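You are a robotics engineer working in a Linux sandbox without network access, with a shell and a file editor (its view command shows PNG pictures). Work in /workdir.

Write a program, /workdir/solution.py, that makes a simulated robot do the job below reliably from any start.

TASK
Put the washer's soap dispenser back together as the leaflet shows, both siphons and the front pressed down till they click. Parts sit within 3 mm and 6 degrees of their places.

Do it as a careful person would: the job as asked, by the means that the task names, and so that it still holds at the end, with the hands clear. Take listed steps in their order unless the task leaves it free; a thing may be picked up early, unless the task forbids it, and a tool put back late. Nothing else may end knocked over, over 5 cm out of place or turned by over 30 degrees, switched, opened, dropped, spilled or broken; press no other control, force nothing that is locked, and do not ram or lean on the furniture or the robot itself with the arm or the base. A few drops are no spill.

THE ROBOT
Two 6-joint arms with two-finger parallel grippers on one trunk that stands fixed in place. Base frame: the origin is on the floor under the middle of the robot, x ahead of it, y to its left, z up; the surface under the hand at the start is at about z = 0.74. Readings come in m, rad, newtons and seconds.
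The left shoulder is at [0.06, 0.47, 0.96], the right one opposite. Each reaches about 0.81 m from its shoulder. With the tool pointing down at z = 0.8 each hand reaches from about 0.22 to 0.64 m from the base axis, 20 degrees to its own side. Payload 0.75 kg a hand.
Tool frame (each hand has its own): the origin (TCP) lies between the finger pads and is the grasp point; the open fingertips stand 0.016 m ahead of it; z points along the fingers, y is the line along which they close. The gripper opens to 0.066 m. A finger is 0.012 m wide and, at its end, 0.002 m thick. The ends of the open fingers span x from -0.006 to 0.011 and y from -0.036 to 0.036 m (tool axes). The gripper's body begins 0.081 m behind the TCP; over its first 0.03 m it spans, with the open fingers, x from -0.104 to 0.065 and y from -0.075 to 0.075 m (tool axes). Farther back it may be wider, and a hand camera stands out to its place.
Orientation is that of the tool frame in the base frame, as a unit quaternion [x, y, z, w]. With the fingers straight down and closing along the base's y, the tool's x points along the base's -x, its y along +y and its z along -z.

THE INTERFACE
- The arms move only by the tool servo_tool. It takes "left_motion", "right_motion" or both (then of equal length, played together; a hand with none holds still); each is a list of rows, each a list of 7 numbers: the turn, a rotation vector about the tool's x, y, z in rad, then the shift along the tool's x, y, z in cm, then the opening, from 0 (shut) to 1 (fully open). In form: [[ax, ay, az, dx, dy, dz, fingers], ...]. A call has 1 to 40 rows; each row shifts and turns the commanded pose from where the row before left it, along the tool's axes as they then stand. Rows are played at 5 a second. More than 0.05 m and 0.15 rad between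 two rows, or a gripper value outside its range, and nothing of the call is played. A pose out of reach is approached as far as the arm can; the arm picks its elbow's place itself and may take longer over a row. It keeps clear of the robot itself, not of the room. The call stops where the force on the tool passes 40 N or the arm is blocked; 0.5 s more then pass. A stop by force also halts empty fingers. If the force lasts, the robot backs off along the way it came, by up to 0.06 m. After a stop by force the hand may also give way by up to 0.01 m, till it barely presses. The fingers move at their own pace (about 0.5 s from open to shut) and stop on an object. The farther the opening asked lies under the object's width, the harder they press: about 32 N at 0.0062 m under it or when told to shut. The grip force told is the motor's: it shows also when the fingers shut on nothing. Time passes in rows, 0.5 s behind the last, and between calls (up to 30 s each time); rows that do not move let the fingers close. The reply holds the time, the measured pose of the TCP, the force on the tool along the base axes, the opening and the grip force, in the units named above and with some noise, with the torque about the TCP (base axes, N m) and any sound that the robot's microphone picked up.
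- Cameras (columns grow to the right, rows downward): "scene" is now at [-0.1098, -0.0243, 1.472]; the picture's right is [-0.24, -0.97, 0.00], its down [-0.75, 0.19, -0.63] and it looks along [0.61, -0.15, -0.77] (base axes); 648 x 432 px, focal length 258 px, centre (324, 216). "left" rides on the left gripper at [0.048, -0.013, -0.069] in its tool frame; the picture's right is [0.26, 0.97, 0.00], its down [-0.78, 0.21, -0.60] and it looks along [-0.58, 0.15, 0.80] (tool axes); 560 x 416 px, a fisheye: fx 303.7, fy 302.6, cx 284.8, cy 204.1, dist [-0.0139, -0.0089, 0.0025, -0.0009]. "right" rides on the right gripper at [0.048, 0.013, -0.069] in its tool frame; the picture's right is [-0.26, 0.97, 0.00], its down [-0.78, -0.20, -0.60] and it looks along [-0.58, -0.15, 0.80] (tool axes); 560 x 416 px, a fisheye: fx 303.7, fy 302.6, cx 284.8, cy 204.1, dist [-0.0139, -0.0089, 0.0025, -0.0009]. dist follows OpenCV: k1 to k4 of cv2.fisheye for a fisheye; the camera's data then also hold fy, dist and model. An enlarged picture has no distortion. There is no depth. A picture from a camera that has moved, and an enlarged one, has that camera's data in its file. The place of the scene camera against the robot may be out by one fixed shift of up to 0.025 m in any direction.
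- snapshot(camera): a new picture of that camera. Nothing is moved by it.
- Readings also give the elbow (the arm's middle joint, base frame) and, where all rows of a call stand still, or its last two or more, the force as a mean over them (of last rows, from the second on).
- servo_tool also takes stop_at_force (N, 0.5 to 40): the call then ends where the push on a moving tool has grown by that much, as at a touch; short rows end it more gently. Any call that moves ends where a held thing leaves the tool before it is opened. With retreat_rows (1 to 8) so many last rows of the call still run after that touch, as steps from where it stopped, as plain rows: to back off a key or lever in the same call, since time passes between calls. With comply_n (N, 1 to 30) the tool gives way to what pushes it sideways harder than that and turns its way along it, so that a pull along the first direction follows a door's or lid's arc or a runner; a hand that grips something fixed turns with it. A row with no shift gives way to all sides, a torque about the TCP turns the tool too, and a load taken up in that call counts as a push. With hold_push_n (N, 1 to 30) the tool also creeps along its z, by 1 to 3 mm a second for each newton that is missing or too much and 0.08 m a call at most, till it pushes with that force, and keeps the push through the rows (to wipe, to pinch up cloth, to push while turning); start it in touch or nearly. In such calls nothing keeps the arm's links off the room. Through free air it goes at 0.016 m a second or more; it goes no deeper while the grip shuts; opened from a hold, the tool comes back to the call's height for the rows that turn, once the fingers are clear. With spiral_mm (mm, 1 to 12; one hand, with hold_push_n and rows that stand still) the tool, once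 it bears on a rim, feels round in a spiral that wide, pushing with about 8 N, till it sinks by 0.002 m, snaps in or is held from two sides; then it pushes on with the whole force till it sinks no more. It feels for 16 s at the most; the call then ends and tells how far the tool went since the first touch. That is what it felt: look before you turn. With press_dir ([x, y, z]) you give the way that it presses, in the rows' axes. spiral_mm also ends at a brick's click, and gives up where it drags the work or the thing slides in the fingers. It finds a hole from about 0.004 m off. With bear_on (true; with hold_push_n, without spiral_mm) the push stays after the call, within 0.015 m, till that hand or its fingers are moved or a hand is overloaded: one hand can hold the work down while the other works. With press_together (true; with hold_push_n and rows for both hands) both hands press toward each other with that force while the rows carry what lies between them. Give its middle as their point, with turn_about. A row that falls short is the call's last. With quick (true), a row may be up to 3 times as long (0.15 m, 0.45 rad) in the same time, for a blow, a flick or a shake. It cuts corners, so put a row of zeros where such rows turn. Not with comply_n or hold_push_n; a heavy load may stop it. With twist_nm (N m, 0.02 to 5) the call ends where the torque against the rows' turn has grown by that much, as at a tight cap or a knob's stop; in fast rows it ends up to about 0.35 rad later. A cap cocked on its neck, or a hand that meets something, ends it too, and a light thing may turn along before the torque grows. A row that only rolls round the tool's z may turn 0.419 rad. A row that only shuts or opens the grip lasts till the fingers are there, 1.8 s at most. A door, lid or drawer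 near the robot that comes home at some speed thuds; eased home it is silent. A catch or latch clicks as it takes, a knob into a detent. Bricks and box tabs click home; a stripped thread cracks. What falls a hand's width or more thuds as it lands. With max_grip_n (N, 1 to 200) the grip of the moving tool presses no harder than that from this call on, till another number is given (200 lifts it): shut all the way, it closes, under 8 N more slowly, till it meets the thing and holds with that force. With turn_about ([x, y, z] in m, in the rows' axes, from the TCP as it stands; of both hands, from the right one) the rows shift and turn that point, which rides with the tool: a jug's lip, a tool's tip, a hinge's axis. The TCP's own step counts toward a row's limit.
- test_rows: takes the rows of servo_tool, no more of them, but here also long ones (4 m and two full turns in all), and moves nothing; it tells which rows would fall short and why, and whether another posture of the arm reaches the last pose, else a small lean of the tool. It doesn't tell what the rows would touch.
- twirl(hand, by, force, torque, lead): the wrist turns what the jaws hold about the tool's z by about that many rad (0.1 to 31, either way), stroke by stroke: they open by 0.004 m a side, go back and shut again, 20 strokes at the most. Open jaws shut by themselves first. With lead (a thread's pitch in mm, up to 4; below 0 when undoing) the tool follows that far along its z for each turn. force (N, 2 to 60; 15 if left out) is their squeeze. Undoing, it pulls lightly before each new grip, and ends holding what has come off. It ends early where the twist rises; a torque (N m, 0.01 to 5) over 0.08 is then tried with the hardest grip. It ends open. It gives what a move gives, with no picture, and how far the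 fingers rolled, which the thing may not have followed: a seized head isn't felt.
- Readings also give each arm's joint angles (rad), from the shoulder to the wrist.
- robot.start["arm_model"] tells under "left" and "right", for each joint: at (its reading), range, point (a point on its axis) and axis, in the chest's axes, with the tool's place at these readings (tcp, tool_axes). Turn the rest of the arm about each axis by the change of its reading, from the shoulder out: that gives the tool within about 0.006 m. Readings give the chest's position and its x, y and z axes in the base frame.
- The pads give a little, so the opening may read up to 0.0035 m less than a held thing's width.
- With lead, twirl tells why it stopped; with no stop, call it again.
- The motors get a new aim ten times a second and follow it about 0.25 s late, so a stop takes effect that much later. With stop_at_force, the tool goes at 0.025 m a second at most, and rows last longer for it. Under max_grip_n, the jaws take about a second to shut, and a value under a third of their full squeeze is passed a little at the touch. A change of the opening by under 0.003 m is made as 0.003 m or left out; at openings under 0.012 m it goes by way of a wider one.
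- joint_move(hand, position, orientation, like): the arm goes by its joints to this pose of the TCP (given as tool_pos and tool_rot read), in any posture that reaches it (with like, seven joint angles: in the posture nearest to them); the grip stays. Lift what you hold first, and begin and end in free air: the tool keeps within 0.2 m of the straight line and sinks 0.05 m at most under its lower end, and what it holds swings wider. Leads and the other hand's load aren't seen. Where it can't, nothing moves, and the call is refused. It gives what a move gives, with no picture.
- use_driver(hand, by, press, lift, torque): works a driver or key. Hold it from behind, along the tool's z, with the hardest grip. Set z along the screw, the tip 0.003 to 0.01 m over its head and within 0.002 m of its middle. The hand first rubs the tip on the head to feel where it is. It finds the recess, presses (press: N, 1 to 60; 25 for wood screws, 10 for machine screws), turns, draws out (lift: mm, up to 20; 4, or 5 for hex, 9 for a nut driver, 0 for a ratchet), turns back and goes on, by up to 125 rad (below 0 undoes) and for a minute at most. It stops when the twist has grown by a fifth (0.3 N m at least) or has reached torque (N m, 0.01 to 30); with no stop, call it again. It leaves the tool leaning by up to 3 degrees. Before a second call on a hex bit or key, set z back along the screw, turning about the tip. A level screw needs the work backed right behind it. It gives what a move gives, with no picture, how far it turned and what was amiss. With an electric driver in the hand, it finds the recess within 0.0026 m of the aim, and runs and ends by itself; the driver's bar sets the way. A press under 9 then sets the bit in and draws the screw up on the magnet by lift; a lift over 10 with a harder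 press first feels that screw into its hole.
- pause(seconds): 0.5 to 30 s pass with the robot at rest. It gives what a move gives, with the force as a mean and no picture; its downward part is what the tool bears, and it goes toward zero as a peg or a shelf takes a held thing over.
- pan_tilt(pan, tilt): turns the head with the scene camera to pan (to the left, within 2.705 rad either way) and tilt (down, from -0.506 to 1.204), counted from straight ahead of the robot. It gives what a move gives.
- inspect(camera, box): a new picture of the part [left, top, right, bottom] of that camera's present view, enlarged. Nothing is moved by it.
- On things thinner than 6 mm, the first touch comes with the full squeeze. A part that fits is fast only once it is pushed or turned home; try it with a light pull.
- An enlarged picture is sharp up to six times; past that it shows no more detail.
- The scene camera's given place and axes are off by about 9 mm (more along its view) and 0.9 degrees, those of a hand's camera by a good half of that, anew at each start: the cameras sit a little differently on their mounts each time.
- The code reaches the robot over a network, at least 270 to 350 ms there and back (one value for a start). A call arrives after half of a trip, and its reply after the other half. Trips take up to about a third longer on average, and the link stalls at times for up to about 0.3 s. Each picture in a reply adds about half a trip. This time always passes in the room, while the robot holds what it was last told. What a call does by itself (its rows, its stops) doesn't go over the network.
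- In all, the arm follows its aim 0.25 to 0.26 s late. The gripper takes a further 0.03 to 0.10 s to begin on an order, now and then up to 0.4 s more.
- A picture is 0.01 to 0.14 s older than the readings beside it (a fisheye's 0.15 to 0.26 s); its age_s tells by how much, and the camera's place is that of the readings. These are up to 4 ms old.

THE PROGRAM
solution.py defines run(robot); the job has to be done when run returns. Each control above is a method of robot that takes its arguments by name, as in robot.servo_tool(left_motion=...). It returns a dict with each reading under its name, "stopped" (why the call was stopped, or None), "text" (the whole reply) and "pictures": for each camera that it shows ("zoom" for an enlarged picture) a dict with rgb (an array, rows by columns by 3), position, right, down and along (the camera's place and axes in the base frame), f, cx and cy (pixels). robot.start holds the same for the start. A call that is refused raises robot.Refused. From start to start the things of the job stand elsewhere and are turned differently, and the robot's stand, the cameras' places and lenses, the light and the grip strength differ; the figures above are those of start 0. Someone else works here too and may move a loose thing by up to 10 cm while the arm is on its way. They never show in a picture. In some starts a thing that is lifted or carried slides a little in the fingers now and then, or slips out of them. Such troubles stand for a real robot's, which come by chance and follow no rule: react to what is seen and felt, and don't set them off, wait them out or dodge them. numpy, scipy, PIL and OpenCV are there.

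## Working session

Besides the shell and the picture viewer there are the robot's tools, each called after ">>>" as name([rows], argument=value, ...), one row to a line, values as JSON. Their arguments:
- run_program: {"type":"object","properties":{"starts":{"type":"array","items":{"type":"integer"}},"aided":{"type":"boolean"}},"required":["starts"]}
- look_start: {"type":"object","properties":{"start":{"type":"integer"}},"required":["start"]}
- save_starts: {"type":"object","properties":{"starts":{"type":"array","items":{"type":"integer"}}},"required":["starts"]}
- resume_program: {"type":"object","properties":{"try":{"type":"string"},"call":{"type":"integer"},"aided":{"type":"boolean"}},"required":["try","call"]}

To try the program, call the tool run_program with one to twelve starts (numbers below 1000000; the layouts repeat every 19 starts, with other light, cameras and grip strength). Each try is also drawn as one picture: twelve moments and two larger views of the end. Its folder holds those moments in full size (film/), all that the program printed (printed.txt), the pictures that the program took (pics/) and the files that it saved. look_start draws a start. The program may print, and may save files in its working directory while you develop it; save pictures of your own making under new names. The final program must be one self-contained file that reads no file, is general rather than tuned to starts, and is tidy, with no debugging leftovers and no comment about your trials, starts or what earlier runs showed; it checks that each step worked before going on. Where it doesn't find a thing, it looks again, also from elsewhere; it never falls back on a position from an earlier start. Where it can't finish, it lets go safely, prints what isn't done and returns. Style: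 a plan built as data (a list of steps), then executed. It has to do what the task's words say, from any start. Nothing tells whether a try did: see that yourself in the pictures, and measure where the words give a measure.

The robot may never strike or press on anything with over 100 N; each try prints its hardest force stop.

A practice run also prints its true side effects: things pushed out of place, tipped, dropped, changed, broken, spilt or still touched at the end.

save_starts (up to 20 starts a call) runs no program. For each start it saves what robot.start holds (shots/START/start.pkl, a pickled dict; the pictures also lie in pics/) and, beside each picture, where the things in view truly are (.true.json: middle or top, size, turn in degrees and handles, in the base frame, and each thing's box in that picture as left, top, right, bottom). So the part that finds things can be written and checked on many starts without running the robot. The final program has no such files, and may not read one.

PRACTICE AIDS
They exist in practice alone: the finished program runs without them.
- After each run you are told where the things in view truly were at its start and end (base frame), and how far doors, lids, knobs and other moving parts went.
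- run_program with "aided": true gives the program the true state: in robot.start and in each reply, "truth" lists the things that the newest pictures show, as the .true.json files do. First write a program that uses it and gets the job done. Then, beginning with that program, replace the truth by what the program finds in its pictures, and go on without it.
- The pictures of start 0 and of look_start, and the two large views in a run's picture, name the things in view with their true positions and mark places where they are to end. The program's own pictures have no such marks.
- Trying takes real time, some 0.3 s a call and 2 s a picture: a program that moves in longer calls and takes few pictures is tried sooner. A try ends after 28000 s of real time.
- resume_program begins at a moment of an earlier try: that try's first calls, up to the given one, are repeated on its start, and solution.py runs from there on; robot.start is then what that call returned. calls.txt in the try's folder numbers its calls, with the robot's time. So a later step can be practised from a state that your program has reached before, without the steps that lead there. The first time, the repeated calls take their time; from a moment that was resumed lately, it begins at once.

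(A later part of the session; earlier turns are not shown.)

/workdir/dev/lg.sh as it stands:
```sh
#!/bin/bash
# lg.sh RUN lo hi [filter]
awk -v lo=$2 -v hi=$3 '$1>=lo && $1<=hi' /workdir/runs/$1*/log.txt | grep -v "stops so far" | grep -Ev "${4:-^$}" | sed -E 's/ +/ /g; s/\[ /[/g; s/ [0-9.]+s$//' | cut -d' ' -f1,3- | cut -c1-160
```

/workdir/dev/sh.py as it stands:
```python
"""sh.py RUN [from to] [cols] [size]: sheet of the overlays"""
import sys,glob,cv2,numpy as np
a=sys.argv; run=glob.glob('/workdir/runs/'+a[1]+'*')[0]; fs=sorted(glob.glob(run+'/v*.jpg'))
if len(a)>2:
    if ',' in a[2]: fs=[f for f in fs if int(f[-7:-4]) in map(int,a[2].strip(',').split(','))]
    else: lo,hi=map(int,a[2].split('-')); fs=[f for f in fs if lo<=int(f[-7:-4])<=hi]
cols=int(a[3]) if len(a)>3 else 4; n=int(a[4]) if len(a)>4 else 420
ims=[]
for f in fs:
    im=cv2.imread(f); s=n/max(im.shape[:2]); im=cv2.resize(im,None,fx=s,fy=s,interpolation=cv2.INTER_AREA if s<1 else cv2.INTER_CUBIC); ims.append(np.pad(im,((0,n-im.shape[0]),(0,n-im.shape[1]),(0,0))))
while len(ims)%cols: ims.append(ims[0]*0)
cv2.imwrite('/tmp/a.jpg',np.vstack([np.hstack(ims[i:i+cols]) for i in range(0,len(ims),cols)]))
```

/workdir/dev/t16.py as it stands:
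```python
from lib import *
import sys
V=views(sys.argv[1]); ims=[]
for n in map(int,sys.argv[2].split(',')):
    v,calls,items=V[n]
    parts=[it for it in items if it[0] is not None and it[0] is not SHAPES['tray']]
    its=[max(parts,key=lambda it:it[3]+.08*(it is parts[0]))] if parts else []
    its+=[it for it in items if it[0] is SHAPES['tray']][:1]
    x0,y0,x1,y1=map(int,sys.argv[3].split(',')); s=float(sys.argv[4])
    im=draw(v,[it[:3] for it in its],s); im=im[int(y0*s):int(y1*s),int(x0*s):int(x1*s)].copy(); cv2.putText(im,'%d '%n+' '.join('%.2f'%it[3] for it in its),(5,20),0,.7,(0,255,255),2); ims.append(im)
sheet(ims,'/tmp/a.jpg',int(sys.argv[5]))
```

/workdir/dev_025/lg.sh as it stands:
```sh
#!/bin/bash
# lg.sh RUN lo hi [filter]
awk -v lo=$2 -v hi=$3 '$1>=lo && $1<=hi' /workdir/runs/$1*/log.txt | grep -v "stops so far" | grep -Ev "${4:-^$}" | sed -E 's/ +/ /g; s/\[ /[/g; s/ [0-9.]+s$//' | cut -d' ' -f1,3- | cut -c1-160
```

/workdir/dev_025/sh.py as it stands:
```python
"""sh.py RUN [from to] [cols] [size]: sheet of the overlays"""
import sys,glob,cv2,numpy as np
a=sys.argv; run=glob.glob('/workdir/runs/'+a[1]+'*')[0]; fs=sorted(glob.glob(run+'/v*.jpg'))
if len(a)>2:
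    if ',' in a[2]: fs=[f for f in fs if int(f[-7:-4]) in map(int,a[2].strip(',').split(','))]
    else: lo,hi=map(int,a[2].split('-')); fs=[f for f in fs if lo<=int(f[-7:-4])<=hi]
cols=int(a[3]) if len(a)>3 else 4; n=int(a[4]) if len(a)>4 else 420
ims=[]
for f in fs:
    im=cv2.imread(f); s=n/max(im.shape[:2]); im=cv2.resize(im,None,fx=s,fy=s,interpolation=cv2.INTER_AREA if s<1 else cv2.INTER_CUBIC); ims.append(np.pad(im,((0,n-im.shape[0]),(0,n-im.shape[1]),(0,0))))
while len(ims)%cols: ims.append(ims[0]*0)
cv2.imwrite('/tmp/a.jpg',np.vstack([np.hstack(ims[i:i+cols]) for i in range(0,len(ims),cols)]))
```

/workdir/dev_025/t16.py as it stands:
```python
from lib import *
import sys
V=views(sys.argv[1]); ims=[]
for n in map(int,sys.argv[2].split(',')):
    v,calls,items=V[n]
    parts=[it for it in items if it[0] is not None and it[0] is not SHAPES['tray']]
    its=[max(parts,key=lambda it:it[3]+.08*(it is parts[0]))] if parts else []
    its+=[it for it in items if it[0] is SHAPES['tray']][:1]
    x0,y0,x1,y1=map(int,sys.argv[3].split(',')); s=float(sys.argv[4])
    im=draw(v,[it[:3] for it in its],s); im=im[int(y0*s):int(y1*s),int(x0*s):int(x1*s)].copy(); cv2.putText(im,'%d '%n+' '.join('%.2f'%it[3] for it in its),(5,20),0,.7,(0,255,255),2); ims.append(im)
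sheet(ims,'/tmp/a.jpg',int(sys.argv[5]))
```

>>> run_program(starts=[8,12,13,15,16,17,18,19])

```text
start 8: the program ran to its end; ended at 762 s after 306 calls; force stops 0; side effects: none; picture: runs/026_start8/film.png
truly, at the start (base frame, m): soap dispenser middle [0.42, 0.114, 0.765], turned -75.0 degrees; soap divider middle [0.392, -0.342, 0.778], turned -89.0 degrees; prewash insert middle [0.428, -0.09, 0.777], turned -73.0 degrees; bleach siphon middle [0.327, -0.252, 0.774], turned 62.0 degrees; softener siphon middle [0.417, -0.23, 0.774], turned 156.0 degrees; dispenser front middle [0.393, -0.416, 0.786], turned -89.0 degrees; draining board middle [0.391, -0.284, 0.752], turned -89.0 degrees; network plug middle [0.516, -0.488, 0.746], turned 90.0 degrees; dispenser leaflet middle [0.746, -0.046, 0.873], turned -85.0 degrees; network plug middle [0.516, -0.532, 0.746], turned 90.0 degrees
truly, at the end (base frame, m): soap dispenser middle [0.372, 0.035, 0.765], turned -179.0 degrees; soap divider middle [0.392, 0.062, 0.776], turned 1.0 degrees; prewash insert middle [0.45, 0.004, 0.776], turned 0.0 degrees; bleach siphon middle [0.367, 0.004, 0.775], turned 1.0 degrees; softener siphon middle [0.294, 0.003, 0.775], turned 1.0 degrees; dispenser front middle [0.241, 0.033, 0.78], turned -179.0 degrees; draining board middle [0.391, -0.284, 0.752], turned -89.0 degrees; bottom letter boxes door middle [0.497, -0.656, 1.07], turned to 0.0 degrees (shut 0.0, open 105.0); network plug middle [0.516, -0.488, 0.746], turned 90.0 degrees; network plug middle [0.516, -0.532, 0.746], turned 90.0 degrees; teal t-shirt middle [0.58, 0.483, 0.781], its own corners (two of the hem, then the upper outer ends) [[0.644, 0.483, 0.746],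 [0.583, 0.48, 0.746], [0.545, 0.577, 0.746], [0.63, 0.402, 0.746]], the middle of its top edge [0.505, 0.512, 0.751], 18% lying open; third letter boxes door middle [0.497, -0.656, 1.21], turned to 0.0 degrees (shut 0.0, open 105.0); power plug middle [0.518, -0.588, 0.745], turned 90.0 degrees; blue network lead middle [0.648, -0.51, 0.743]; power plug middle [0.518, -0.632, 0.745], turned 90.0 degrees; washing tub middle [0.665, 0.49, 0.777], turned 0.0 degrees
truly, parts that move: bottom letter boxes door turns from 0 (shut) to 105 (open) degrees: 0 at the start, 0 to 0 on the way, 0 at the end; third letter boxes door turns from 0 (shut) to 105 (open) degrees: 0 at the start, 0 to 0 on the way, 0 at the end
Trouble: the tray is not where it was
The dispenser is put together.

start 12: the program ran to its end; ended at 725 s after 299 calls; force stops 0; side effects: none; picture: runs/026_start12/film.png
truly, at the start (base frame, m): soap dispenser middle [0.395, 0.151, 0.765], turned -103.0 degrees; soap divider middle [0.345, -0.298, 0.778], turned -90.0 degrees; prewash insert middle [0.342, -0.036, 0.775], turned 10.0 degrees; bleach siphon middle [0.301, -0.225, 0.774], turned -90.0 degrees; softener siphon middle [0.389, -0.225, 0.774], turned -90.0 degrees; dispenser front middle [0.345, -0.372, 0.786], turned -90.0 degrees; draining board middle [0.345, -0.24, 0.752], turned -90.0 degrees; dispenser leaflet middle [0.663, 0.019, 0.873], turned -98.0 degrees; network plug middle [0.466, -0.438, 0.746], turned 90.0 degrees
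truly, at the end (base frame, m): soap dispenser middle [0.372, 0.047, 0.765], turned -180.0 degrees; soap divider middle [0.392, 0.075, 0.776], turned 0.0 degrees; prewash insert middle [0.448, 0.017, 0.776], turned 0.0 degrees; bleach siphon middle [0.367, 0.016, 0.775], turned -180.0 degrees; softener siphon middle [0.294, 0.016, 0.775], turned -180.0 degrees; dispenser front middle [0.241, 0.047, 0.78], turned -180.0 degrees; bottom letter boxes door middle [0.447, -0.606, 1.07], turned to 0.0 degrees (shut 0.0, open 105.0); network plug middle [0.466, -0.438, 0.746], turned 90.0 degrees; third letter boxes door middle [0.447, -0.606, 1.21], turned to 0.0 degrees (shut 0.0, open 105.0); network plug middle [0.466, -0.482, 0.746], turned 90.0 degrees; draining board middle [0.345, -0.24, 0.752], turned -90.0 degrees; power plug middle [0.468, -0.538, 0.745], turned 90.0 degrees; blue network lead middle [0.598, -0.46, 0.743]; teal t-shirt middle [0.53, 0.533, 0.781], its own corners (two of the hem, then the upper outer ends) [[0.594, 0.533, 0.746], [0.533, 0.53, 0.746], [0.495, 0.627, 0.746], [0.58, 0.452, 0.746]], the middle of its top edge [0.455, 0.562, 0.751], 18% lying open; power plug middle [0.468, -0.582, 0.745], turned 90.0 degrees; black power lead middle [0.598, -0.56, 0.742]
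truly, parts that move: bottom letter boxes door turns from 0 (shut) to 105 (open) degrees: 0 at the start, 0 to 0 on the way, 0 at the end; third letter boxes door turns from 0 (shut) to 105 (open) degrees: 0 at the start, 0 to 0 on the way, 0 at the end
Trouble: the divider is not in its seat
Trouble: the front is not where it was
The dispenser is put together.

start 13: the program ran to its end; ended at 593 s after 244 calls; force stops 0; side effects: none; picture: runs/026_start13/film.png
truly, at the start (base frame, m): soap dispenser middle [0.441, 0.12, 0.765], turned -104.0 degrees; soap divider middle [0.421, -0.276, 0.778], turned -92.0 degrees; prewash insert middle [0.368, -0.113, 0.778], turned 161.0 degrees; bleach siphon middle [0.379, -0.202, 0.774], turned -92.0 degrees; softener siphon middle [0.467, -0.205, 0.774], turned -92.0 degrees; dispenser front middle [0.418, -0.351, 0.786], turned -92.0 degrees; draining board middle [0.422, -0.218, 0.752], turned -92.0 degrees; network plug middle [0.566, -0.438, 0.746], turned 90.0 degrees; bottom letter boxes door middle [0.547, -0.606, 1.07], turned to 0.0 degrees (shut 0.0, open 105.0)
truly, at the end (base frame, m): soap dispenser middle [0.372, 0.05, 0.765], turned 180.0 degrees; soap divider middle [0.392, 0.078, 0.776], turned 0.0 degrees; prewash insert middle [0.448, 0.019, 0.776], turned 0.0 degrees; bleach siphon middle [0.366, 0.019, 0.775], turned 179.0 degrees; softener siphon middle [0.293, 0.02, 0.775], turned 180.0 degrees; dispenser front middle [0.241, 0.051, 0.78], turned 180.0 degrees; bottom letter boxes door middle [0.547, -0.606, 1.07], turned to 0.0 degrees (shut 0.0, open 105.0); network plug middle [0.566, -0.438, 0.746], turned 90.0 degrees; third letter boxes door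 middle [0.547, -0.606, 1.21], turned to 0.0 degrees (shut 0.0, open 105.0); draining board middle [0.424, -0.218, 0.752], turned -92.0 degrees; network plug middle [0.566, -0.482, 0.746], turned 90.0 degrees; power plug middle [0.568, -0.538, 0.745], turned 90.0 degrees; power plug middle [0.568, -0.582, 0.745], turned 90.0 degrees; teal t-shirt middle [0.63, 0.533, 0.781], its own corners (two of the hem, then the upper outer ends) [[0.694, 0.533, 0.746], [0.633, 0.53, 0.746], [0.595, 0.627, 0.746], [0.68, 0.452, 0.746]], the middle of its top edge [0.555, 0.562, 0.751], 18% lying open; blue network lead middle [0.698, -0.46, 0.743]; second letter boxes door middle [0.547, -0.606, 1.35], turned to 0.0 degrees (shut 0.0, open 105.0)
truly, parts that move: bottom letter boxes door turns from 0 (shut) to 105 (open) degrees: 0 at the start, 0 to 0 on the way, 0 at the end; third letter boxes door turns from 0 (shut) to 105 (open) degrees: 0 at the start, 0 to 0 on the way, 0 at the end; second letter boxes door turns from 0 (shut) to 105 (open) degrees: 0 at the start, 0 to 0 on the way, 0 at the end
Trouble: the right hand was stopped: stopped in row 7 (right hand): the held thing left the tool; the commanded pose is now the measured one
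The dispenser is put together.

start 15: the program ran to its end; ended at 289 s after 107 calls; force stops 0; side effects: none; picture: runs/026_start15/film.png
truly, at the start (base frame, m): soap dispenser middle [0.364, 0.156, 0.765], turned 102.0 degrees; soap divider middle [0.345, -0.298, 0.778], turned -90.0 degrees; prewash insert middle [0.345, -0.118, 0.778], turned -90.0 degrees; bleach siphon middle [0.315, -0.229, 0.774], turned 150.0 degrees; softener siphon middle [0.389, -0.225, 0.774], turned -90.0 degrees; dispenser front middle [0.345, -0.372, 0.786], turned -90.0 degrees; draining board middle [0.345, -0.24, 0.752], turned -90.0 degrees; network plug middle [0.466, -0.438, 0.746], turned 90.0 degrees; bottom letter boxes door middle [0.447, -0.606, 1.07], turned to 0.0 degrees (shut 0.0, open 105.0); network plug middle [0.466, -0.482, 0.746], turned 90.0 degrees
truly, at the end (base frame, m): soap dispenser middle [0.381, 0.023, 0.765], turned 179.0 degrees; soap divider middle [0.345, -0.298, 0.778], turned -90.0 degrees; prewash insert middle [0.345, -0.118, 0.778], turned -90.0 degrees; bleach siphon middle [0.315, -0.229, 0.774], turned 150.0 degrees; softener siphon middle [0.389, -0.225, 0.774], turned -90.0 degrees; dispenser front middle [0.345, -0.372, 0.786], turned -90.0 degrees; bottom letter boxes door middle [0.447, -0.606, 1.07], turned to 0.0 degrees (shut 0.0, open 105.0); network plug middle [0.466, -0.438, 0.746], turned 90.0 degrees; network plug middle [0.466, -0.482, 0.746], turned 90.0 degrees; third letter boxes door middle [0.447, -0.606, 1.21], turned to 0.0 degrees (shut 0.0, open 105.0); draining board middle [0.345, -0.24, 0.752], turned -90.0 degrees; power plug middle [0.468, -0.538, 0.745], turned 90.0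 degrees; teal t-shirt middle [0.53, 0.533, 0.781], its own corners (two of the hem, then the upper outer ends) [[0.594, 0.533, 0.746], [0.533, 0.53, 0.746], [0.495, 0.627, 0.746], [0.58, 0.452, 0.746]], the middle of its top edge [0.455, 0.562, 0.751], 18% lying open; blue network lead middle [0.598, -0.46, 0.743]; power plug middle [0.468, -0.582, 0.745], turned 90.0 degrees; black power lead middle [0.598, -0.56, 0.742]
truly, parts that move: bottom letter boxes door turns from 0 (shut) to 105 (open) degrees: 0 at the start, 0 to 0 on the way, 0 at the end; third letter boxes door turns from 0 (shut) to 105 (open) degrees: 0 at the start, 0 to 0 on the way, 0 at the end
Trouble: the tray has not come along
Trouble: the tray has not come along
Trouble: something is under the left hand
Trouble: the tray has not come along
Trouble: the tray has not come along
Not done: bring_tray; put_in insert; put_in bleach siphon; put_in softener siphon; put_in divider; put_in front; clear_away

start 16: the program ran to its end; ended at 334 s after 128 calls; force stops 0; side effects: none; picture: runs/026_start16/film.png
truly, at the start (base frame, m): soap dispenser middle [0.387, 0.125, 0.765], turned 109.0 degrees; soap divider middle [0.34, -0.39, 0.778], turned -91.0 degrees; prewash insert middle [0.343, -0.138, 0.776], turned -174.0 degrees; bleach siphon middle [0.291, -0.298, 0.774], turned -109.0 degrees; softener siphon middle [0.385, -0.318, 0.774], turned -91.0 degrees; dispenser front middle [0.338, -0.464, 0.786], turned -91.0 degrees; draining board middle [0.341, -0.332, 0.752], turned -91.0 degrees; dispenser leaflet middle [0.68, 0.023, 0.873], turned -104.0 degrees; network plug middle [0.466, -0.538, 0.746], turned 90.0 degrees
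truly, at the end (base frame, m): soap dispenser middle [0.37, 0.025, 0.765], turned -179.0 degrees; soap divider middle [0.34, -0.39, 0.778], turned -91.0 degrees; prewash insert middle [0.446, -0.006, 0.776], turned -179.0 degrees; bleach siphon middle [0.325, -0.247, 0.765], turned -104.0 degrees; softener siphon middle [0.385, -0.318, 0.774], turned -91.0 degrees; dispenser front middle [0.338, -0.464, 0.786], turned -91.0 degrees; teal t-shirt middle [0.53, 0.433, 0.781], its own corners (two of the hem, then the upper outer ends) [[0.594, 0.433, 0.746], [0.533, 0.431, 0.746], [0.495, 0.527, 0.746], [0.58, 0.352, 0.746]], the middle of its top edge [0.454, 0.462, 0.751], 18% lying open; draining board middle [0.341, -0.332, 0.752], turned -91.0 degrees; network plug middle [0.466, -0.538, 0.746], turned 90.0 degrees; bottom letter boxes door middle [0.447, -0.706, 1.07], turned to 0.0 degrees (shut 0.0, open 105.0); network plug middle [0.466, -0.582, 0.746], turned 90.0 degrees; washing tub middle [0.615, 0.44, 0.777], turned 0.0 degrees; blue network lead middle [0.598, -0.56, 0.743]; power plug middle [0.468, -0.638, 0.745], turned 90.0 degrees; third letter boxes door middle [0.447, -0.706, 1.21], turned to 0.0 degrees (shut 0.0, open 105.0); orange t-shirt middle [0.696, 0.445, 0.783], its own corners (two of the hem, then the upper outer ends) [[0.716, 0.49, 0.746], [0.711, 0.423, 0.747], [0.72, 0.363, 0.746], [0.659, 0.511, 0.746]], the middle of its top edge [0.711, 0.4, 0.793], 16% lying open
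truly, parts that move: bottom letter boxes door turns from 0 (shut) to 105 (open) degrees: 0 at the start, 0 to 0 on the way, 0 at the end; third letter boxes door turns from 0 (shut) to 105 (open) degrees: 0 at the start, 0 to 0 on the way, 0 at the end
Trouble: the bleach siphon is not where it was
Trouble: the bleach siphon is not in sight
Trouble: the bleach siphon is not in sight
Trouble: the bleach siphon is not in sight
Trouble: the bleach siphon is not in sight
Not done: put_in bleach siphon; put_in softener siphon; put_in divider; put_in front; clear_away

start 17: the program ran to its end; ended at 205 s after 63 calls; force stops 0; side effects: none; picture: runs/026_start17/film.png
truly, at the start (base frame, m): soap dispenser middle [0.39, 0.171, 0.765], turned -125.0 degrees; soap divider middle [0.345, -0.298, 0.778], turned -90.0 degrees; prewash insert middle [0.376, -0.131, 0.778], turned 17.0 degrees; bleach siphon middle [0.301, -0.225, 0.774], turned -90.0 degrees; softener siphon middle [0.389, -0.225, 0.774], turned -90.0 degrees; dispenser front middle [0.345, -0.372, 0.786], turned -90.0 degrees; draining board middle [0.345, -0.24, 0.752], turned -90.0 degrees; dispenser leaflet middle [0.678, 0.086, 0.873], turned -104.0 degrees; network plug middle [0.466, -0.438, 0.746], turned 90.0 degrees
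truly, at the end (base frame, m): soap dispenser middle [0.371, 0.022, 0.765], turned -180.0 degrees; soap divider middle [0.345, -0.298, 0.778], turned -90.0 degrees; prewash insert middle [0.412, -0.166, 0.775], turned -26.0 degrees; bleach siphon middle [0.301, -0.225, 0.774], turned -90.0 degrees; softener siphon middle [0.389, -0.225, 0.774], turned -90.0 degrees; dispenser front middle [0.345, -0.372, 0.786], turned -90.0 degrees; bottom letter boxes door middle [0.447, -0.606, 1.07], turned to 0.0 degrees (shut 0.0, open 105.0); network plug middle [0.466, -0.438, 0.746], turned 90.0 degrees; network plug middle [0.466, -0.482, 0.746], turned 90.0 degrees; third letter boxes door middle [0.447, -0.606, 1.21], turned to 0.0 degrees (shut 0.0, open 105.0); draining board middle [0.345, -0.24, 0.752], turned -90.0 degrees; power plug middle [0.468, -0.538, 0.745], turned 90.0 degrees; teal t-shirt middle [0.53, 0.533, 0.781], its own corners (two of the hem, then the upper outer ends) [[0.594, 0.533, 0.746], [0.533, 0.53, 0.746], [0.495, 0.627, 0.746], [0.58, 0.452, 0.746]], the middle of its top edge [0.455, 0.562, 0.751], 18% lying open; blue network lead middle [0.598, -0.46, 0.743]; power plug middle [0.468, -0.582, 0.745], turned 90.0 degrees; black power lead middle [0.598, -0.56, 0.742]
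truly, parts that move: bottom letter boxes door turns from 0 (shut) to 105 (open) degrees: 0 at the start, 0 to 0 on the way, 0 at the end; third letter boxes door turns from 0 (shut) to 105 (open) degrees: 0 at the start, 0 to 0 on the way, 0 at the end
Trouble: the right hand was stopped: stopped in row 10 (right hand): the held thing left the tool; the commanded pose is now the measured one
Trouble: the insert is not where it was
Trouble: the insert is not where it was
Trouble: the insert is not where it was
Trouble: the insert is not where it was
Not done: put_in insert; put_in bleach siphon; put_in softener siphon; put_in divider; put_in front; clear_away

start 18: the program ran to its end; ended at 528 s after 215 calls; force stops 0; side effects: none; picture: runs/026_start18/film.png
truly, at the start (base frame, m): soap dispenser middle [0.421, 0.132, 0.765], turned 42.0 degrees; soap divider middle [0.417, -0.331, 0.778], turned -88.0 degrees; prewash insert middle [0.374, -0.158, 0.778], turned -2.0 degrees; bleach siphon middle [0.392, -0.251, 0.774], turned -76.0 degrees; softener siphon middle [0.458, -0.256, 0.774], turned -88.0 degrees; dispenser front middle [0.42, -0.405, 0.786], turned -88.0 degrees; draining board middle [0.415, -0.273, 0.752], turned -88.0 degrees; network plug middle [0.566, -0.488, 0.746], turned 90.0 degrees
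truly, at the end (base frame, m): soap dispenser middle [0.362, 0.017, 0.765], turned 180.0 degrees; soap divider middle [0.382, 0.044, 0.776], turned -1.0 degrees; prewash insert middle [0.438, -0.014, 0.776], turned -180.0 degrees; bleach siphon middle [0.357, -0.014, 0.775], turned 179.0 degrees; softener siphon middle [0.284, -0.013, 0.775], turned 180.0 degrees; dispenser front middle [0.231, 0.018, 0.78], turned 180.0 degrees; draining board middle [0.415, -0.273, 0.752], turned -88.0 degrees; bottom letter boxes door middle [0.547, -0.656, 1.07], turned to 0.0 degrees (shut 0.0, open 105.0); network plug middle [0.566, -0.488, 0.746], turned 90.0 degrees; network plug middle [0.566, -0.532, 0.746], turned 90.0 degrees; teal t-shirt middle [0.629, 0.483, 0.781], its own corners (two of the hem, then the upper outer ends) [[0.694, 0.483, 0.746], [0.633, 0.481, 0.746], [0.595, 0.577, 0.746], [0.68, 0.402, 0.746]], the middle of its top edge [0.554, 0.512, 0.751], 18% lying open; third letter boxes door middle [0.547, -0.656, 1.21], turned to 0.0 degrees (shut 0.0, open 105.0); power plug middle [0.568, -0.588, 0.745], turned 90.0 degrees; power plug middle [0.568, -0.632, 0.745], turned 90.0 degrees; blue network lead middle [0.698, -0.51, 0.743]; washing tub middle [0.715, 0.49, 0.777], turned 0.0 degrees
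truly, parts that move: bottom letter boxes door turns from 0 (shut) to 105 (open) degrees: 0 at the start, 0 to 0 on the way, 0 at the end; third letter boxes door turns from 0 (shut) to 105 (open) degrees: 0 at the start, 0 to 0 on the way, 0 at the end; second letter boxes door turns from 0 (shut) to 105 (open) degrees: 0 at the start, 0 to 0 on the way, 0 at the end
The dispenser is put together.

start 19: the program ran to its end; ended at 573 s after 227 calls; force stops 0; side effects: none; picture: runs/026_start19/film.png
truly, at the start (base frame, m): soap dispenser middle [0.447, 0.073, 0.765], turned -164.0 degrees; soap divider middle [0.429, -0.348, 0.778], turned -82.0 degrees; prewash insert middle [0.448, -0.154, 0.778], turned -97.0 degrees; bleach siphon middle [0.364, -0.247, 0.774], turned 76.0 degrees; softener siphon middle [0.442, -0.257, 0.774], turned -172.0 degrees; dispenser front middle [0.439, -0.422, 0.786], turned -82.0 degrees; draining board middle [0.421, -0.29, 0.752], turned -82.0 degrees
truly, at the end (base frame, m): soap dispenser middle [0.372, 0.014, 0.765], turned 180.0 degrees; soap divider middle [0.392, 0.042, 0.776], turned -1.0 degrees; prewash insert middle [0.447, -0.016, 0.776], turned 180.0 degrees; bleach siphon middle [0.367, -0.017, 0.775], turned 0.0 degrees; softener siphon middle [0.294, -0.017, 0.775], turned 179.0 degrees; dispenser front middle [0.241, 0.014, 0.78], turned 180.0 degrees; draining board middle [0.421, -0.29, 0.752], turned -82.0 degrees; teal t-shirt middle [0.63, 0.433, 0.781], its own corners (two of the hem, then the upper outer ends) [[0.694, 0.433, 0.746], [0.633, 0.431, 0.746], [0.595, 0.527, 0.746], [0.68, 0.352, 0.746]], the middle of its top edge [0.554, 0.462, 0.751],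 18% lying open; network plug middle [0.566, -0.538, 0.746], turned 90.0 degrees; bottom letter boxes door middle [0.547, -0.706, 1.07], turned to 0.0 degrees (shut 0.0, open 105.0); network plug middle [0.566, -0.582, 0.746], turned 90.0 degrees; third letter boxes door middle [0.547, -0.706, 1.21], turned to 0.0 degrees (shut 0.0, open 105.0); power plug middle [0.568, -0.638, 0.745], turned 90.0 degrees; washing tub middle [0.715, 0.44, 0.777], turned 0.0 degrees; blue network lead middle [0.698, -0.56, 0.743]; power plug middle [0.568, -0.682, 0.745], turned 90.0 degrees
truly, parts that move: bottom letter boxes door turns from 0 (shut) to 105 (open) degrees: 0 at the start, 0 to 0 on the way, 0 at the end; third letter boxes door turns from 0 (shut) to 105 (open) degrees: 0 at the start, 0 to 0 on the way, 0 at the end
Trouble: something is under the left hand
Trouble: the tray is not where it was
The dispenser is put together.
```

```bash
cd /workdir; python3 dev/sm.py 026 | cut -c1-200 | grep -E "^#|@"; dev/lg.sh 026_start15 5 30 | grep -vE "grip|move"; python3 dev/sh.py 026_start15 5-27 4 420
```

```text
# 026_start12 299   725
   137 bring_tr t0.45 p0.63 h0.56 | z56 L6(0.2,0.6) s-6 s-6 s-6 s-6 s-6 s-7 s-7 s-6 s-6 s-5 s-1 s1 s0 s-0 press4 [-12 0 -1 0 1 2] @196 the divider is not in its seat
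   225 front p0.54 | @228 the front is not where it was
# 026_start13 244   592
   158 front p0.59 | @169 row 7 (right hand): the held thing left the tool; 
# 026_start15 107   288
     8 bring_tr t0.48 | @ 26 the tray has not come along
    26 bring_tr t0.55 | @ 44 the tray has not come along
    44 bring_tr t0.56 | @ 59 something is under the left hand
    62 bring_tr t0.57 | @ 82 the tray has not come along
    82 bring_tr t0.53 | @107 the tray has not come along
# 026_start16 128   334
    65 bleach s p0.05 | @ 74 the bleach siphon is not where it was
    74 recover p0.00 | @ 89 the bleach siphon is not in sight
    89 recover p0.00 | @102 the bleach siphon is not in sight
   102 recover p0.00 | @115 the bleach siphon is not in sight
   115 recover p0.00 | @128 the bleach siphon is not in sight
# 026_start17  63   204
    25 insert p0.78 | @ 40 row 10 (right hand): the held thing left the tool;
    44 insert p0.26 | @ 47 the insert is not where it was
    49 insert p0.26 | @ 52 the insert is not where it was
    54 insert p0.25 | @ 57 the insert is not where it was
    59 insert p0.27 | @ 62 the insert is not where it was
# 026_start18 215   528
# 026_start19 227   573
     8 bring_tr t0.56 | @ 23 something is under the left hand
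    26 bring_tr t0.46 | @ 28 the tray is not where it was
# 026_start8 306   762
     8 bring_tr t0.26 | @ 15 the tray is not where it was
 11 find_fingers False [48.6 -12.5 -69.6]
 11 find_fingers True [54.5 14.8 -72.5]
 11 == survey
 11 find tray q0.85 m24.3 (390.9 162.5 729.6) yaw 102.0 tilt 1.2 d [-29.1 22.5 -10.4] mm [-0.5 -1.3 101.9] deg
 11 find board q0.83 m12.0 (360.6 -233.7 748.1) yaw -91.1 tilt 1.1 d [-39.4 36.3 8.1] mm [-0.6 0.9 -1.1] deg
 11 find insert q0.69 m10.6 (370.4 -111.5 738.4) yaw 89.5 tilt 1.5 d [-29.6 18.5 -5.6] mm [0.9 1.2 -0.5] deg
 11 find bleach siphon q0.72 m7.4 (335.4 -221.4 745.6) yaw 148.3 tilt 0.9 d [-64.6 78.6 1.6] mm [-0.4 -0.9 58.3] deg
 11 find softener siphon q0.84 m11.1 (410.5 -218.5 743.9) yaw 89.4 tilt 0.6 d [10.5 81.5 -0.1] mm [0.1 -0.6 -0.6] deg
 11 find divider q0.73 m8.2 (367.7 -292.0 742.0) yaw 87.9 tilt 0.2 d [-32.3 8. -2. ] mm [-0. -0.2 -2.1] deg
 11 find front q0.92 m8.1 (365.7 -373.5 742.5) yaw 89.2 tilt 0.1 d [-34.3 -73.5 -1.5] mm [-0. -0.1 -0.8] deg
 11 find front q0.84 m9.9 (365.1 -365.1 743.1) yaw -90.7 tilt 0.4 d [-34.9 -65.1 -0.9] mm [-0. -0.4 -0.7] deg
 11 == bring_tray
 24 find tray q0.67 m13.8 (358.8 156.0 748.9) yaw 105.1 tilt 2.2 d [-32.1 -6.5 8.9] mm [-2.2 0.1 3.1] deg
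 24 level bias [2.2 -0.1 -3.1]
 30 settle x1 bend 1.79 miss [0. 0.2 -0.2] mm [-0.1 0.4 0.2] deg
 30 find tray q0.58 m8.7 (358.6 162.0 748.6) yaw 102.3 tilt 0.2 d [-0. 0.1 0. ] mm [0.1 0.1 0.3] deg
 35 shift [0. 0. -21.5] short [0.4 -0.1 1. ] F [0.8 -0.8 1.8]
 35 find tray q0.48 m6.0 (358.9 162.2 748.7) yaw 102.4 tilt 0.1 d [0.3 0.1 0.2] mm [0. -0.1 0.1] deg
 35 find tray q0.48 m6.0 (358.9 162.2 748.7) yaw 102.4 tilt 0.1 d [0.3 0.1 0.2] mm [0. -0.1 0.1] deg
 56 settle x1 bend 1.16 miss [0.2 1.4 0.1] mm [0.3 0.4 0. ] deg
 69 find tray q0.77 m18.9 (408.2 36.6 740.2) yaw 179.4 tilt 1.0 d [36.2 8.7 0.2] mm [-1.3 -0.9 179.4] deg
 69 !! TROUBLE the tray has not come along
 69 == recover
 69 == bring_tray
 76 find tray q0.60 m8.9 (370.7 25.3 749.1) yaw 178.9 tilt 0.8 d [-37.5 -11.3 9. ] mm [-0.9 1.6 -0.4] deg
 76 level bias [2.5 -0.9 -2.7]
```

View /tmp/a.jpg

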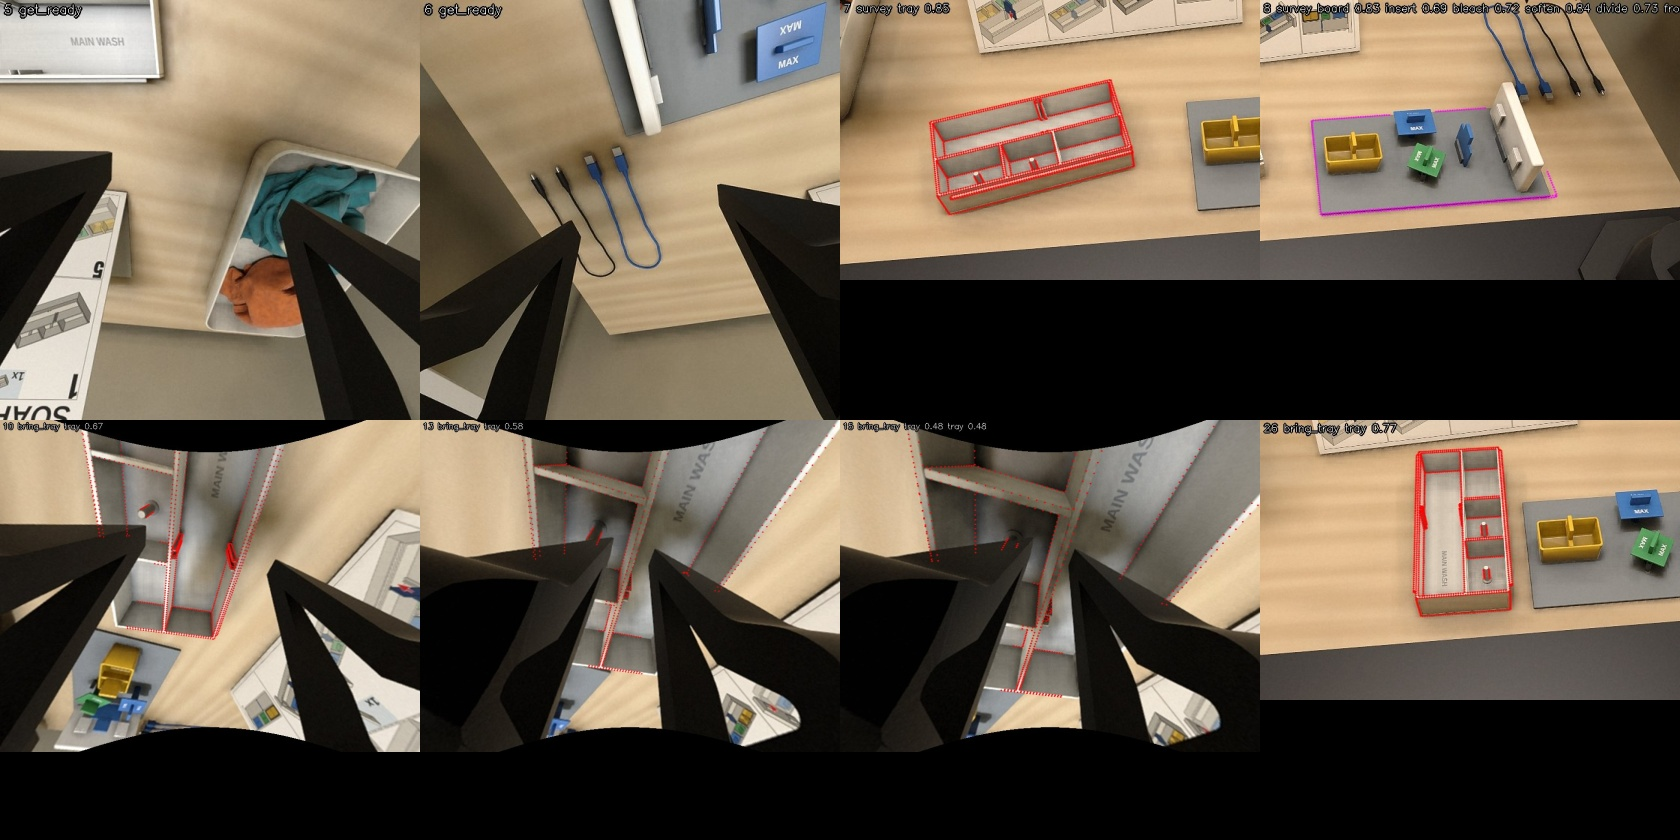

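```bash
cd /workdir; dev/lg.sh 026_start16 64 78 | cut -c1-150; dev/lg.sh 026_start17 36 49; python3 dev/sh.py 026_start16 68,72,74,77 4 420; cp /tmp/a.jpg /tmp/b.jpg; python3 dev/sh.py 026_start17 28,38,44,47 4 420; python3 -c "
import cv2,numpy as np
cv2.imwrite('/tmp/a.jpg',np.vstack([cv2.imread('/tmp/b.jpg'),cv2.imread('/tmp/a.jpg')]))"
```

```text
 164 find tray q0.72 m12.7 (373.4 27.6 739.6) yaw 177.3 tilt 0.2 d [-0.8 -1.9 0.2] mm [0.1 0. -0.3] deg
 164 level bias [-0.7 -2.4 -0. ]
 164 find insert q0.74 m9.5 (446.9 -7.6 743.8) yaw -2.9 tilt 0.9 d [-2. -2.4 -0.5] mm [-0.5 0. -0.4] deg
 164 off_seat insert [-1.9 -0.9 0.1] mm [-0.9 0. -0.2] deg
 164 == put_in bleach siphon
 164 choose room 0.67 hold (1.1 0.0 56.6) yaw 0.0 tilt 15.0
 167 grip 24.0 -> 24.0
 173 move (284.0 -299.6 864.4) yaw 70.1 tilt 15.0 bend 2.45 miss [-2.1 0.2 1.7] mm [0.9 -0.6 0.6] deg
 173 find bleach siphon q0.78 m9.1 (292.9 -297.8 744.3) yaw 66.5 tilt 0.5 d [8.9 2.9 0.4] mm [0.1 -0.1 -3.6] deg
 175 grip 24.0 -> 24.0
 188 settle x4 bend 2.46 miss [-0.3 -0. 0.8] mm [0.2 0.1 -0.1] deg
 188 find bleach siphon q0.05 m-2.0 (291.8 -284.3 743.2) yaw 63.3 tilt 0.5 d [-1.1 13.6 -1.1] mm [-0.4 0.4 -3.2] deg
 188 !! TROUBLE the bleach siphon is not where it was
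 188 == recover
 191 move (292.4 -296.6 864.4) yaw 66.5 tilt 15.2 bend 2.42 miss [-0.6 -0.8 -1.1] mm [-0.3 -0. 0.3] deg
 197 move (420.0 -380.0 1020.0) yaw 0.0 tilt 0.0 bend 1.62 miss [0.3 -0.6 -3.9] mm [-0.1 0.4 -0.3] deg
 197 find bleach siphon q0.26 m0.9 (303.4 -247.1 744.0) yaw 5.7 tilt 0.4 d [10.5 50.8 0. ] mm [-0.3 -0.3 -84.3] deg
 197 find bleach siphon q0.10 m-1.3 (635.3 -103.9 745.1) yaw 77.6 tilt 0.1 d [235.3 -103.9 1.1] mm [-0. -0.1 -12.4] deg
 99 shift [0. -0. -27.4] short [0.3 0.3 0.4] F [1.4 0.7 2.8]
 99 find insert q0.78 m10.8 (375.6 -130.1 742.2) yaw 20.8 tilt 2.0 d [-1.3 0.7 0. ] mm [0.1 0.1 0.2] deg
 102 grip 0.0 -> 5.1
 106 move (374.7 -130.6 907.8) yaw 111.0 tilt 19.0 bend 1.64 miss [-0.9 -0.5 -1.9] mm [-0.5 0.3 0.2] deg
 109 > stopped in row 10 (right hand): the held thing left the tool; the commanded pose is now the measured one
 109 !! TROUBLE the right hand was stopped: stopped in row 10 (right hand): the held thing left the tool; the commanded pose is now the measured one
 109 == recover
 110 grip 0.0 -> 0.0
 112 grip 15.0 -> 15.0
 120 move (420.0 -380.0 1020.0) yaw 0.0 tilt 0.0 bend 1.66 miss [-2.2 0.8 -1.1] mm [1.2 0.1 -0.1] deg
 120 find insert q0.60 m7.8 (413.6 -164.6 746.5) yaw 157.0 tilt 1.0 d [-24.3 -103.4 2.5] mm [-1. -0.4 67. ] deg
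 120 == put_in insert
 120 choose room 0.46 hold (0.0 0.2 58.9) yaw 90.0 tilt 20.0
 122 grip 24.0 -> 24.1
 131 move (412.7 -164.2 864.2) yaw -113.2 tilt 20.2 bend 1.17 miss [1.2 -0.2 -0.9] mm [0.4 -0.1 -0.2] deg
 131 find insert q0.26 m1.2 (406.3 -172.0 743.4) yaw 156.0 tilt 3.5 d [-7.4 -7.4 -3.1] mm [-0.5 -2.5 -1. ] deg
 131 !! TROUBLE the insert is not where it was
 131 == recover
 141 move (420.0 -380.0 1020.0) yaw 0.0 tilt 0.0 bend 1.67 miss [-2.2 1.4 -1.9] mm [1.2 -0. -0.2] deg
 141 find insert q0.63 m8.1 (412.6 -164.4 747.6) yaw 157.0 tilt 0.3 d [-1.1 0.3 3.6] mm [0.1 0.3 67. ] deg
 141 == put_in insert
 141 choose room 0.49 hold (0.0 0.2 58.9) yaw 90.0 tilt 20.0
```

View /tmp/a.jpg

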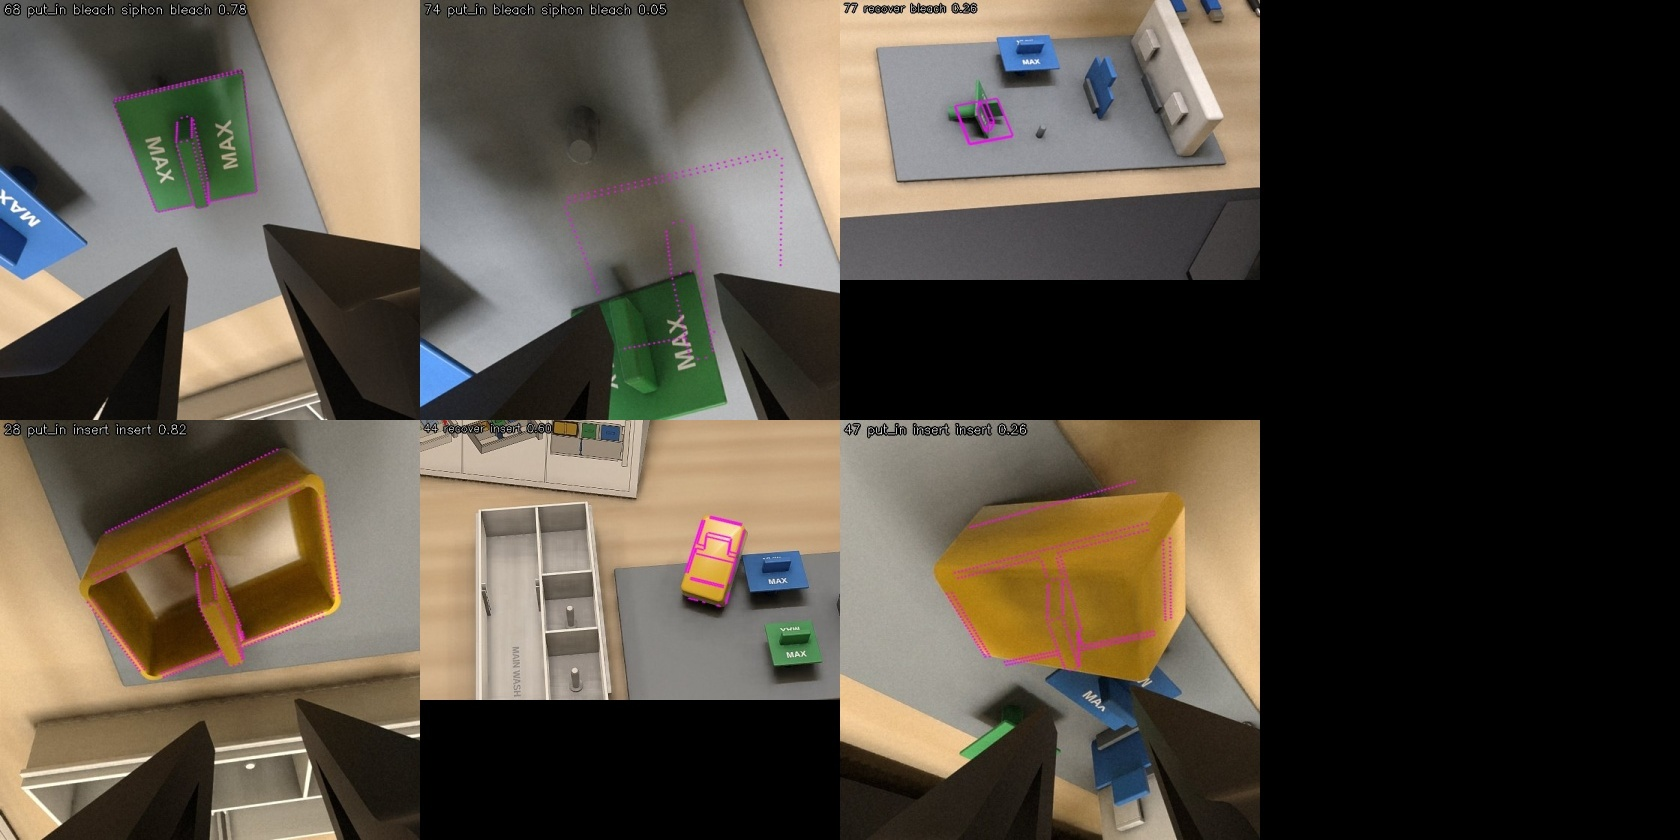

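```bash
cd /workdir; dev/lg.sh 026_start12 163 196 '_bear|grip' | cut -c1-140; dev/lg.sh 026_start12 227 232 '_bear|grip'; dev/lg.sh 026_start19 15 29 'grip';  cd dev; python3 t16.py 026_start12 165,169,171 150,20,760,500 .9 3
```

```text
163 find divider q0.71 m7.3 (335.0 -300.5 741.1) yaw 90.1 tilt 1.8 d [0.5 0. -0. ] mm [0.2 -0.2 0.3] deg
164 shift [0. -0. -21.] short [0.1 -0. 0.3] F [-1.1 -2. 3. ]
165 find divider q0.63 m6.0 (335.8 -301.2 741.6) yaw 89.6 tilt 1.7 d [0.7 -0.7 0.4] mm [-0.1 -0.1 -0.4] deg
167 move (336.2 -299.5 912.8) yaw -89.6 tilt 34.3 bend 1.81 miss [-0.5 0.1 -1.8] mm [-0.1 0.3 -0. ] deg
168 move (392.1 20.4 912.5) yaw -1.8 tilt 35.6 bend 1.07 miss [-2.2 -1. -8. ] mm [-0.8 0.3 -0.2] deg
169 fit divider q0.66 first 0.66 d [0.6 0.1 0.8] mm [-0.2 1.6 0.4] deg
169 find tray q0.51 m4.0 (361.7 30.0 732.8) yaw 177.5 tilt 3.0 d [-14.6 -14.7 -6. ] mm [-1.7 -2.5 -1. ] deg
169 find tray q0.48 m3.7 (360.7 31.1 735.5) yaw 177.3 tilt 1.3 d [-15.7 -13.6 -3.3] mm [-1. -0.8 -1.3] deg
169 level bias [-0.5 0.1 -0. ]
169 see_both off seat [-17. 37.1 100.9] mm [-1.2 -4.5 0.7] deg pads [2.4 -0.3 55.6] mm 
170 move (369.1 59.0 912.9) yaw -2.2 tilt 36.7 bend 0.82 miss [-2. -2.1 -9.3] mm [-1.2 0.2 -0.2] deg
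172 settle x2 bend 0.89 miss [0. -0. -0.2] mm [-0.1 -0. -0. ] deg
173 fit divider q0.56 first 0.56 d [-0.1 -0.5 -0.5] mm [0.2 -0.9 -0.3] deg
173 find tray q0.45 m4.6 (365.8 28.3 734.4) yaw -178.3 tilt 0.4 d [13. -3.5 -0.2] mm [0. 0.4 4.1] deg
173 find tray q0.59 m6.4 (365.2 28.0 734.2) yaw -179.8 tilt 2.7 d [12.3 -3.7 -0.4] mm [-1.5 2.3 2.6] deg
173 see_both off seat [11.9 -2. 61.6] mm [0.5 1.3 -4. ] deg pads [1.2 -0.5 55.2] mm 
175 settle x2 bend 0.95 miss [0.3 0.2 1.1] mm [0.4 -0.2 -0.2] deg
176 fit divider q0.60 first 0.60 d [-0. 0. 0.2] mm [-0.2 -0.3 -0. ] deg
176 find tray q0.55 m5.0 (366.0 29.5 736.3) yaw -178.7 tilt 0.6 d [0.2 1.2 2. ] mm [-0.2 0.2 -0.4] deg
176 see_both off seat [0.2 0.6 48.2] mm [-0.7 0.7 0.3] deg pads [1.1 -0.6 55.3] mm 
176 line_up 6 calls
177 shift [-0.1 -0. -11.2] short [-0.3 -1.3 -6.3] F [-0.8 0.1 7.9]
178 shift [-1.5 -0. 0. ] short [-1.7 -1.4 -6.4] F [4.7 12. 0. ]
179 shift [1.5 -1.5 -0. ] short [0.2 -1.9 -6.5] F [1.6 2.1 -2.2]
180 shift [1.5 1.5 -0. ] short [0.3 -2.8 -6.3] F [-5.6 -13.2 5.9]
181 shift [-1.5 1.5 0. ] short [-1.4 -1.6 -6.3] F [-4.8 -11.5 5.8]
182 shift [-3. -1.6 0. ] short [-3.3 -2.2 -6.6] F [6.8 12.9 -0.8]
183 shift [3.1 -2.9 -0. ] short [0.6 -4.2 -6.7] F [4.3 11.9 0.2]
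184 shift [2.9 3.1 -0. ] short [2.1 -3.1 -6.3] F [-6.1 -11.8 5.4]
185 shift [-3.1 2.9 0. ] short [-1.4 -1.6 -6.4] F [-4.5 -11.8 5.2]
186 shift [-2.9 -3.1 0. ] short [-1.4 -2.5 -4.7] F [4.7 12.1 -2.1]
187 shift [3. 0.1 -0. ] short [3.4 -3. -0.7] F [-5.1 -10.7 0.5]
188 shift [-0.1 -0. -12. ] short [1.7 -0.5 0.7] F [-1. -1.4 2.6]
189 shift [-0.1 -0. -13. ] short [1. -0.7 0.4] F [0.2 0.9 3.3]
190 shift [-0.1 -0. -12. ] short [0.4 -0.8 -0.1] F [0.1 0.7 2.1]
192 press clicked False after 2
194 move (379.9 57.4 863.2) yaw 1.7 tilt 34.4 bend 0.92 miss [-0.4 0.2 0.3] mm [-0. 0.1 0.1] deg
195 find tray q0.59 m9.2 (367.6 28.3 735.3) yaw 179.8 tilt 3.4 d [1.6 -1.3 -1.1] mm [-1.3 2.4 -1.6] deg
195 level bias [1. -2.9 0. ]
196 find divider q0.70 m5.3 (382.1 59.1 737.2) yaw -177.7 tilt 0.7 d [-2.8 2. -3.1] mm [-0.1 0.7 0.4] deg
196 off_seat divider [-12.4 0.1 -1.1] mm [0. 0.7 2.5] deg
196 !! TROUBLE the divider is not in its seat
196 == recover
227 move (335.5 -378.5 864.0) yaw -0.1 tilt 0.2 bend 2.21 miss [7. 3. 4.7] mm [0.9 -0.7 0.2] deg
228 find front q0.54 m4.0 (355.9 -360.2 739.4) yaw -89.3 tilt 6.2 d [23.9 14. -1.8] mm [5.4 2.6 0.8] deg
228 find front q0.68 m5.5 (345.9 -364.2 747.6) yaw -89.1 tilt 2.2 d [13.9 10. 6.4] mm [1.8 0.9 1.1] deg
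228 !! TROUBLE the front is not where it was
228 == recover
229 move (420.0 -380.0 1020.0) yaw 0.0 tilt 0.0 bend 1.58 miss [3.1 1. 4.4] mm [0.9 -0.3 0.2] deg
230 find front q0.92 m8.0 (332.5 -382.3 740.2) yaw 89.8 tilt 0.4 d [0.6 -8.1 -3.8] mm [0.4 0.3 -0.2] deg
230 find front q0.86 m10.3 (332.9 -374.8 739.6) yaw -90.0 tilt 0.4 d [1. -0.6 -4.4] mm [0.4 -0.1 0. ] deg
230 == put_in front
230 choose room 0.52 hold (4.0 3.5 75.0) yaw 90.0 tilt 0.0
232 move (336.3 -379.3 864.0) yaw 0.0 tilt 0.4 bend 2.21 miss [7.5 0.5 5.3] mm [0.8 -0.8 -0. ] deg
 36 shift [0. -0. -22.] short [1.1 -0.6 1.7] F [-2.2 3.2 2.3]
 36 find tray q0.56 m7.6 (445.7 72.1 740.4) yaw -164.4 tilt 0.1 d [0.1 -0. 0.2] mm [0.1 -0.1 0.1] deg
 41 move (440.4 68.8 794.1) yaw 15.5 tilt 0.4 bend 1.04 miss [-0.1 0.7 -6.1] mm [0.3 0.1 -0.1] deg
 44 move (344.7 55.1 794.1) yaw 15.2 tilt 0.4 bend 1.39 miss [2. 1.5 -0.9] mm [0.2 -0.4 0.4] deg
 46 move (344.0 56.6 794.1) yaw -0.1 tilt 0.4 bend 1.40 miss [0.8 2.4 -0.6] mm [0.3 -0.2 0. ] deg
 49 move (366.0 9.9 794.1) yaw -0.1 tilt 0.4 bend 1.05 miss [1. 0.7 -0.7] mm [0.2 0. 0.2] deg
 55 !! TROUBLE something is under the left hand
 55 == recover
 60 move (365.6 11.3 864.0) yaw -0.0 tilt 0.5 bend 1.00 miss [0. 0.5 -1.5] mm [-0. -0.3 -0. ] deg
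 67 move (420.0 330.0 1020.0) yaw 0.0 tilt 0.0 bend 1.60 miss [-2.8 -1.7 -0.7] mm [-0.7 -0.1 -0.1] deg
 67 == bring_tray
 72 move (442.3 67.4 864.0) yaw 15.6 tilt 0.1 bend 0.97 miss [-0. 0.8 -0.3] mm [-0.1 -0.2 -0.2] deg
 72 find tray q0.46 m6.8 (425.5 12.8 740.0) yaw 179.5 tilt 0.2 d [-20.3 -59.3 -0.4] mm [-0.2 0.3 -16.1] deg
 72 find tray q0.73 m11.2 (384.7 13.1 739.8) yaw 179.5 tilt 0.1 d [-61.1 -58.9 -0.6] mm [-0.1 -0.1 -16.1] deg
 72 !! TROUBLE the tray is not where it was
 72 == recover
 80 move (420.0 330.0 1020.0) yaw 0.0 tilt 0.0 bend 1.60 miss [-1.6 0.9 -0.9] mm [-0.5 -0.1 -0.2] degTraceback (most recent call last):
  File "/workdir/dev/t16.py", line 5, in <module>
    v,calls,items=V[n]
                  ~^^^
KeyError: 171
```

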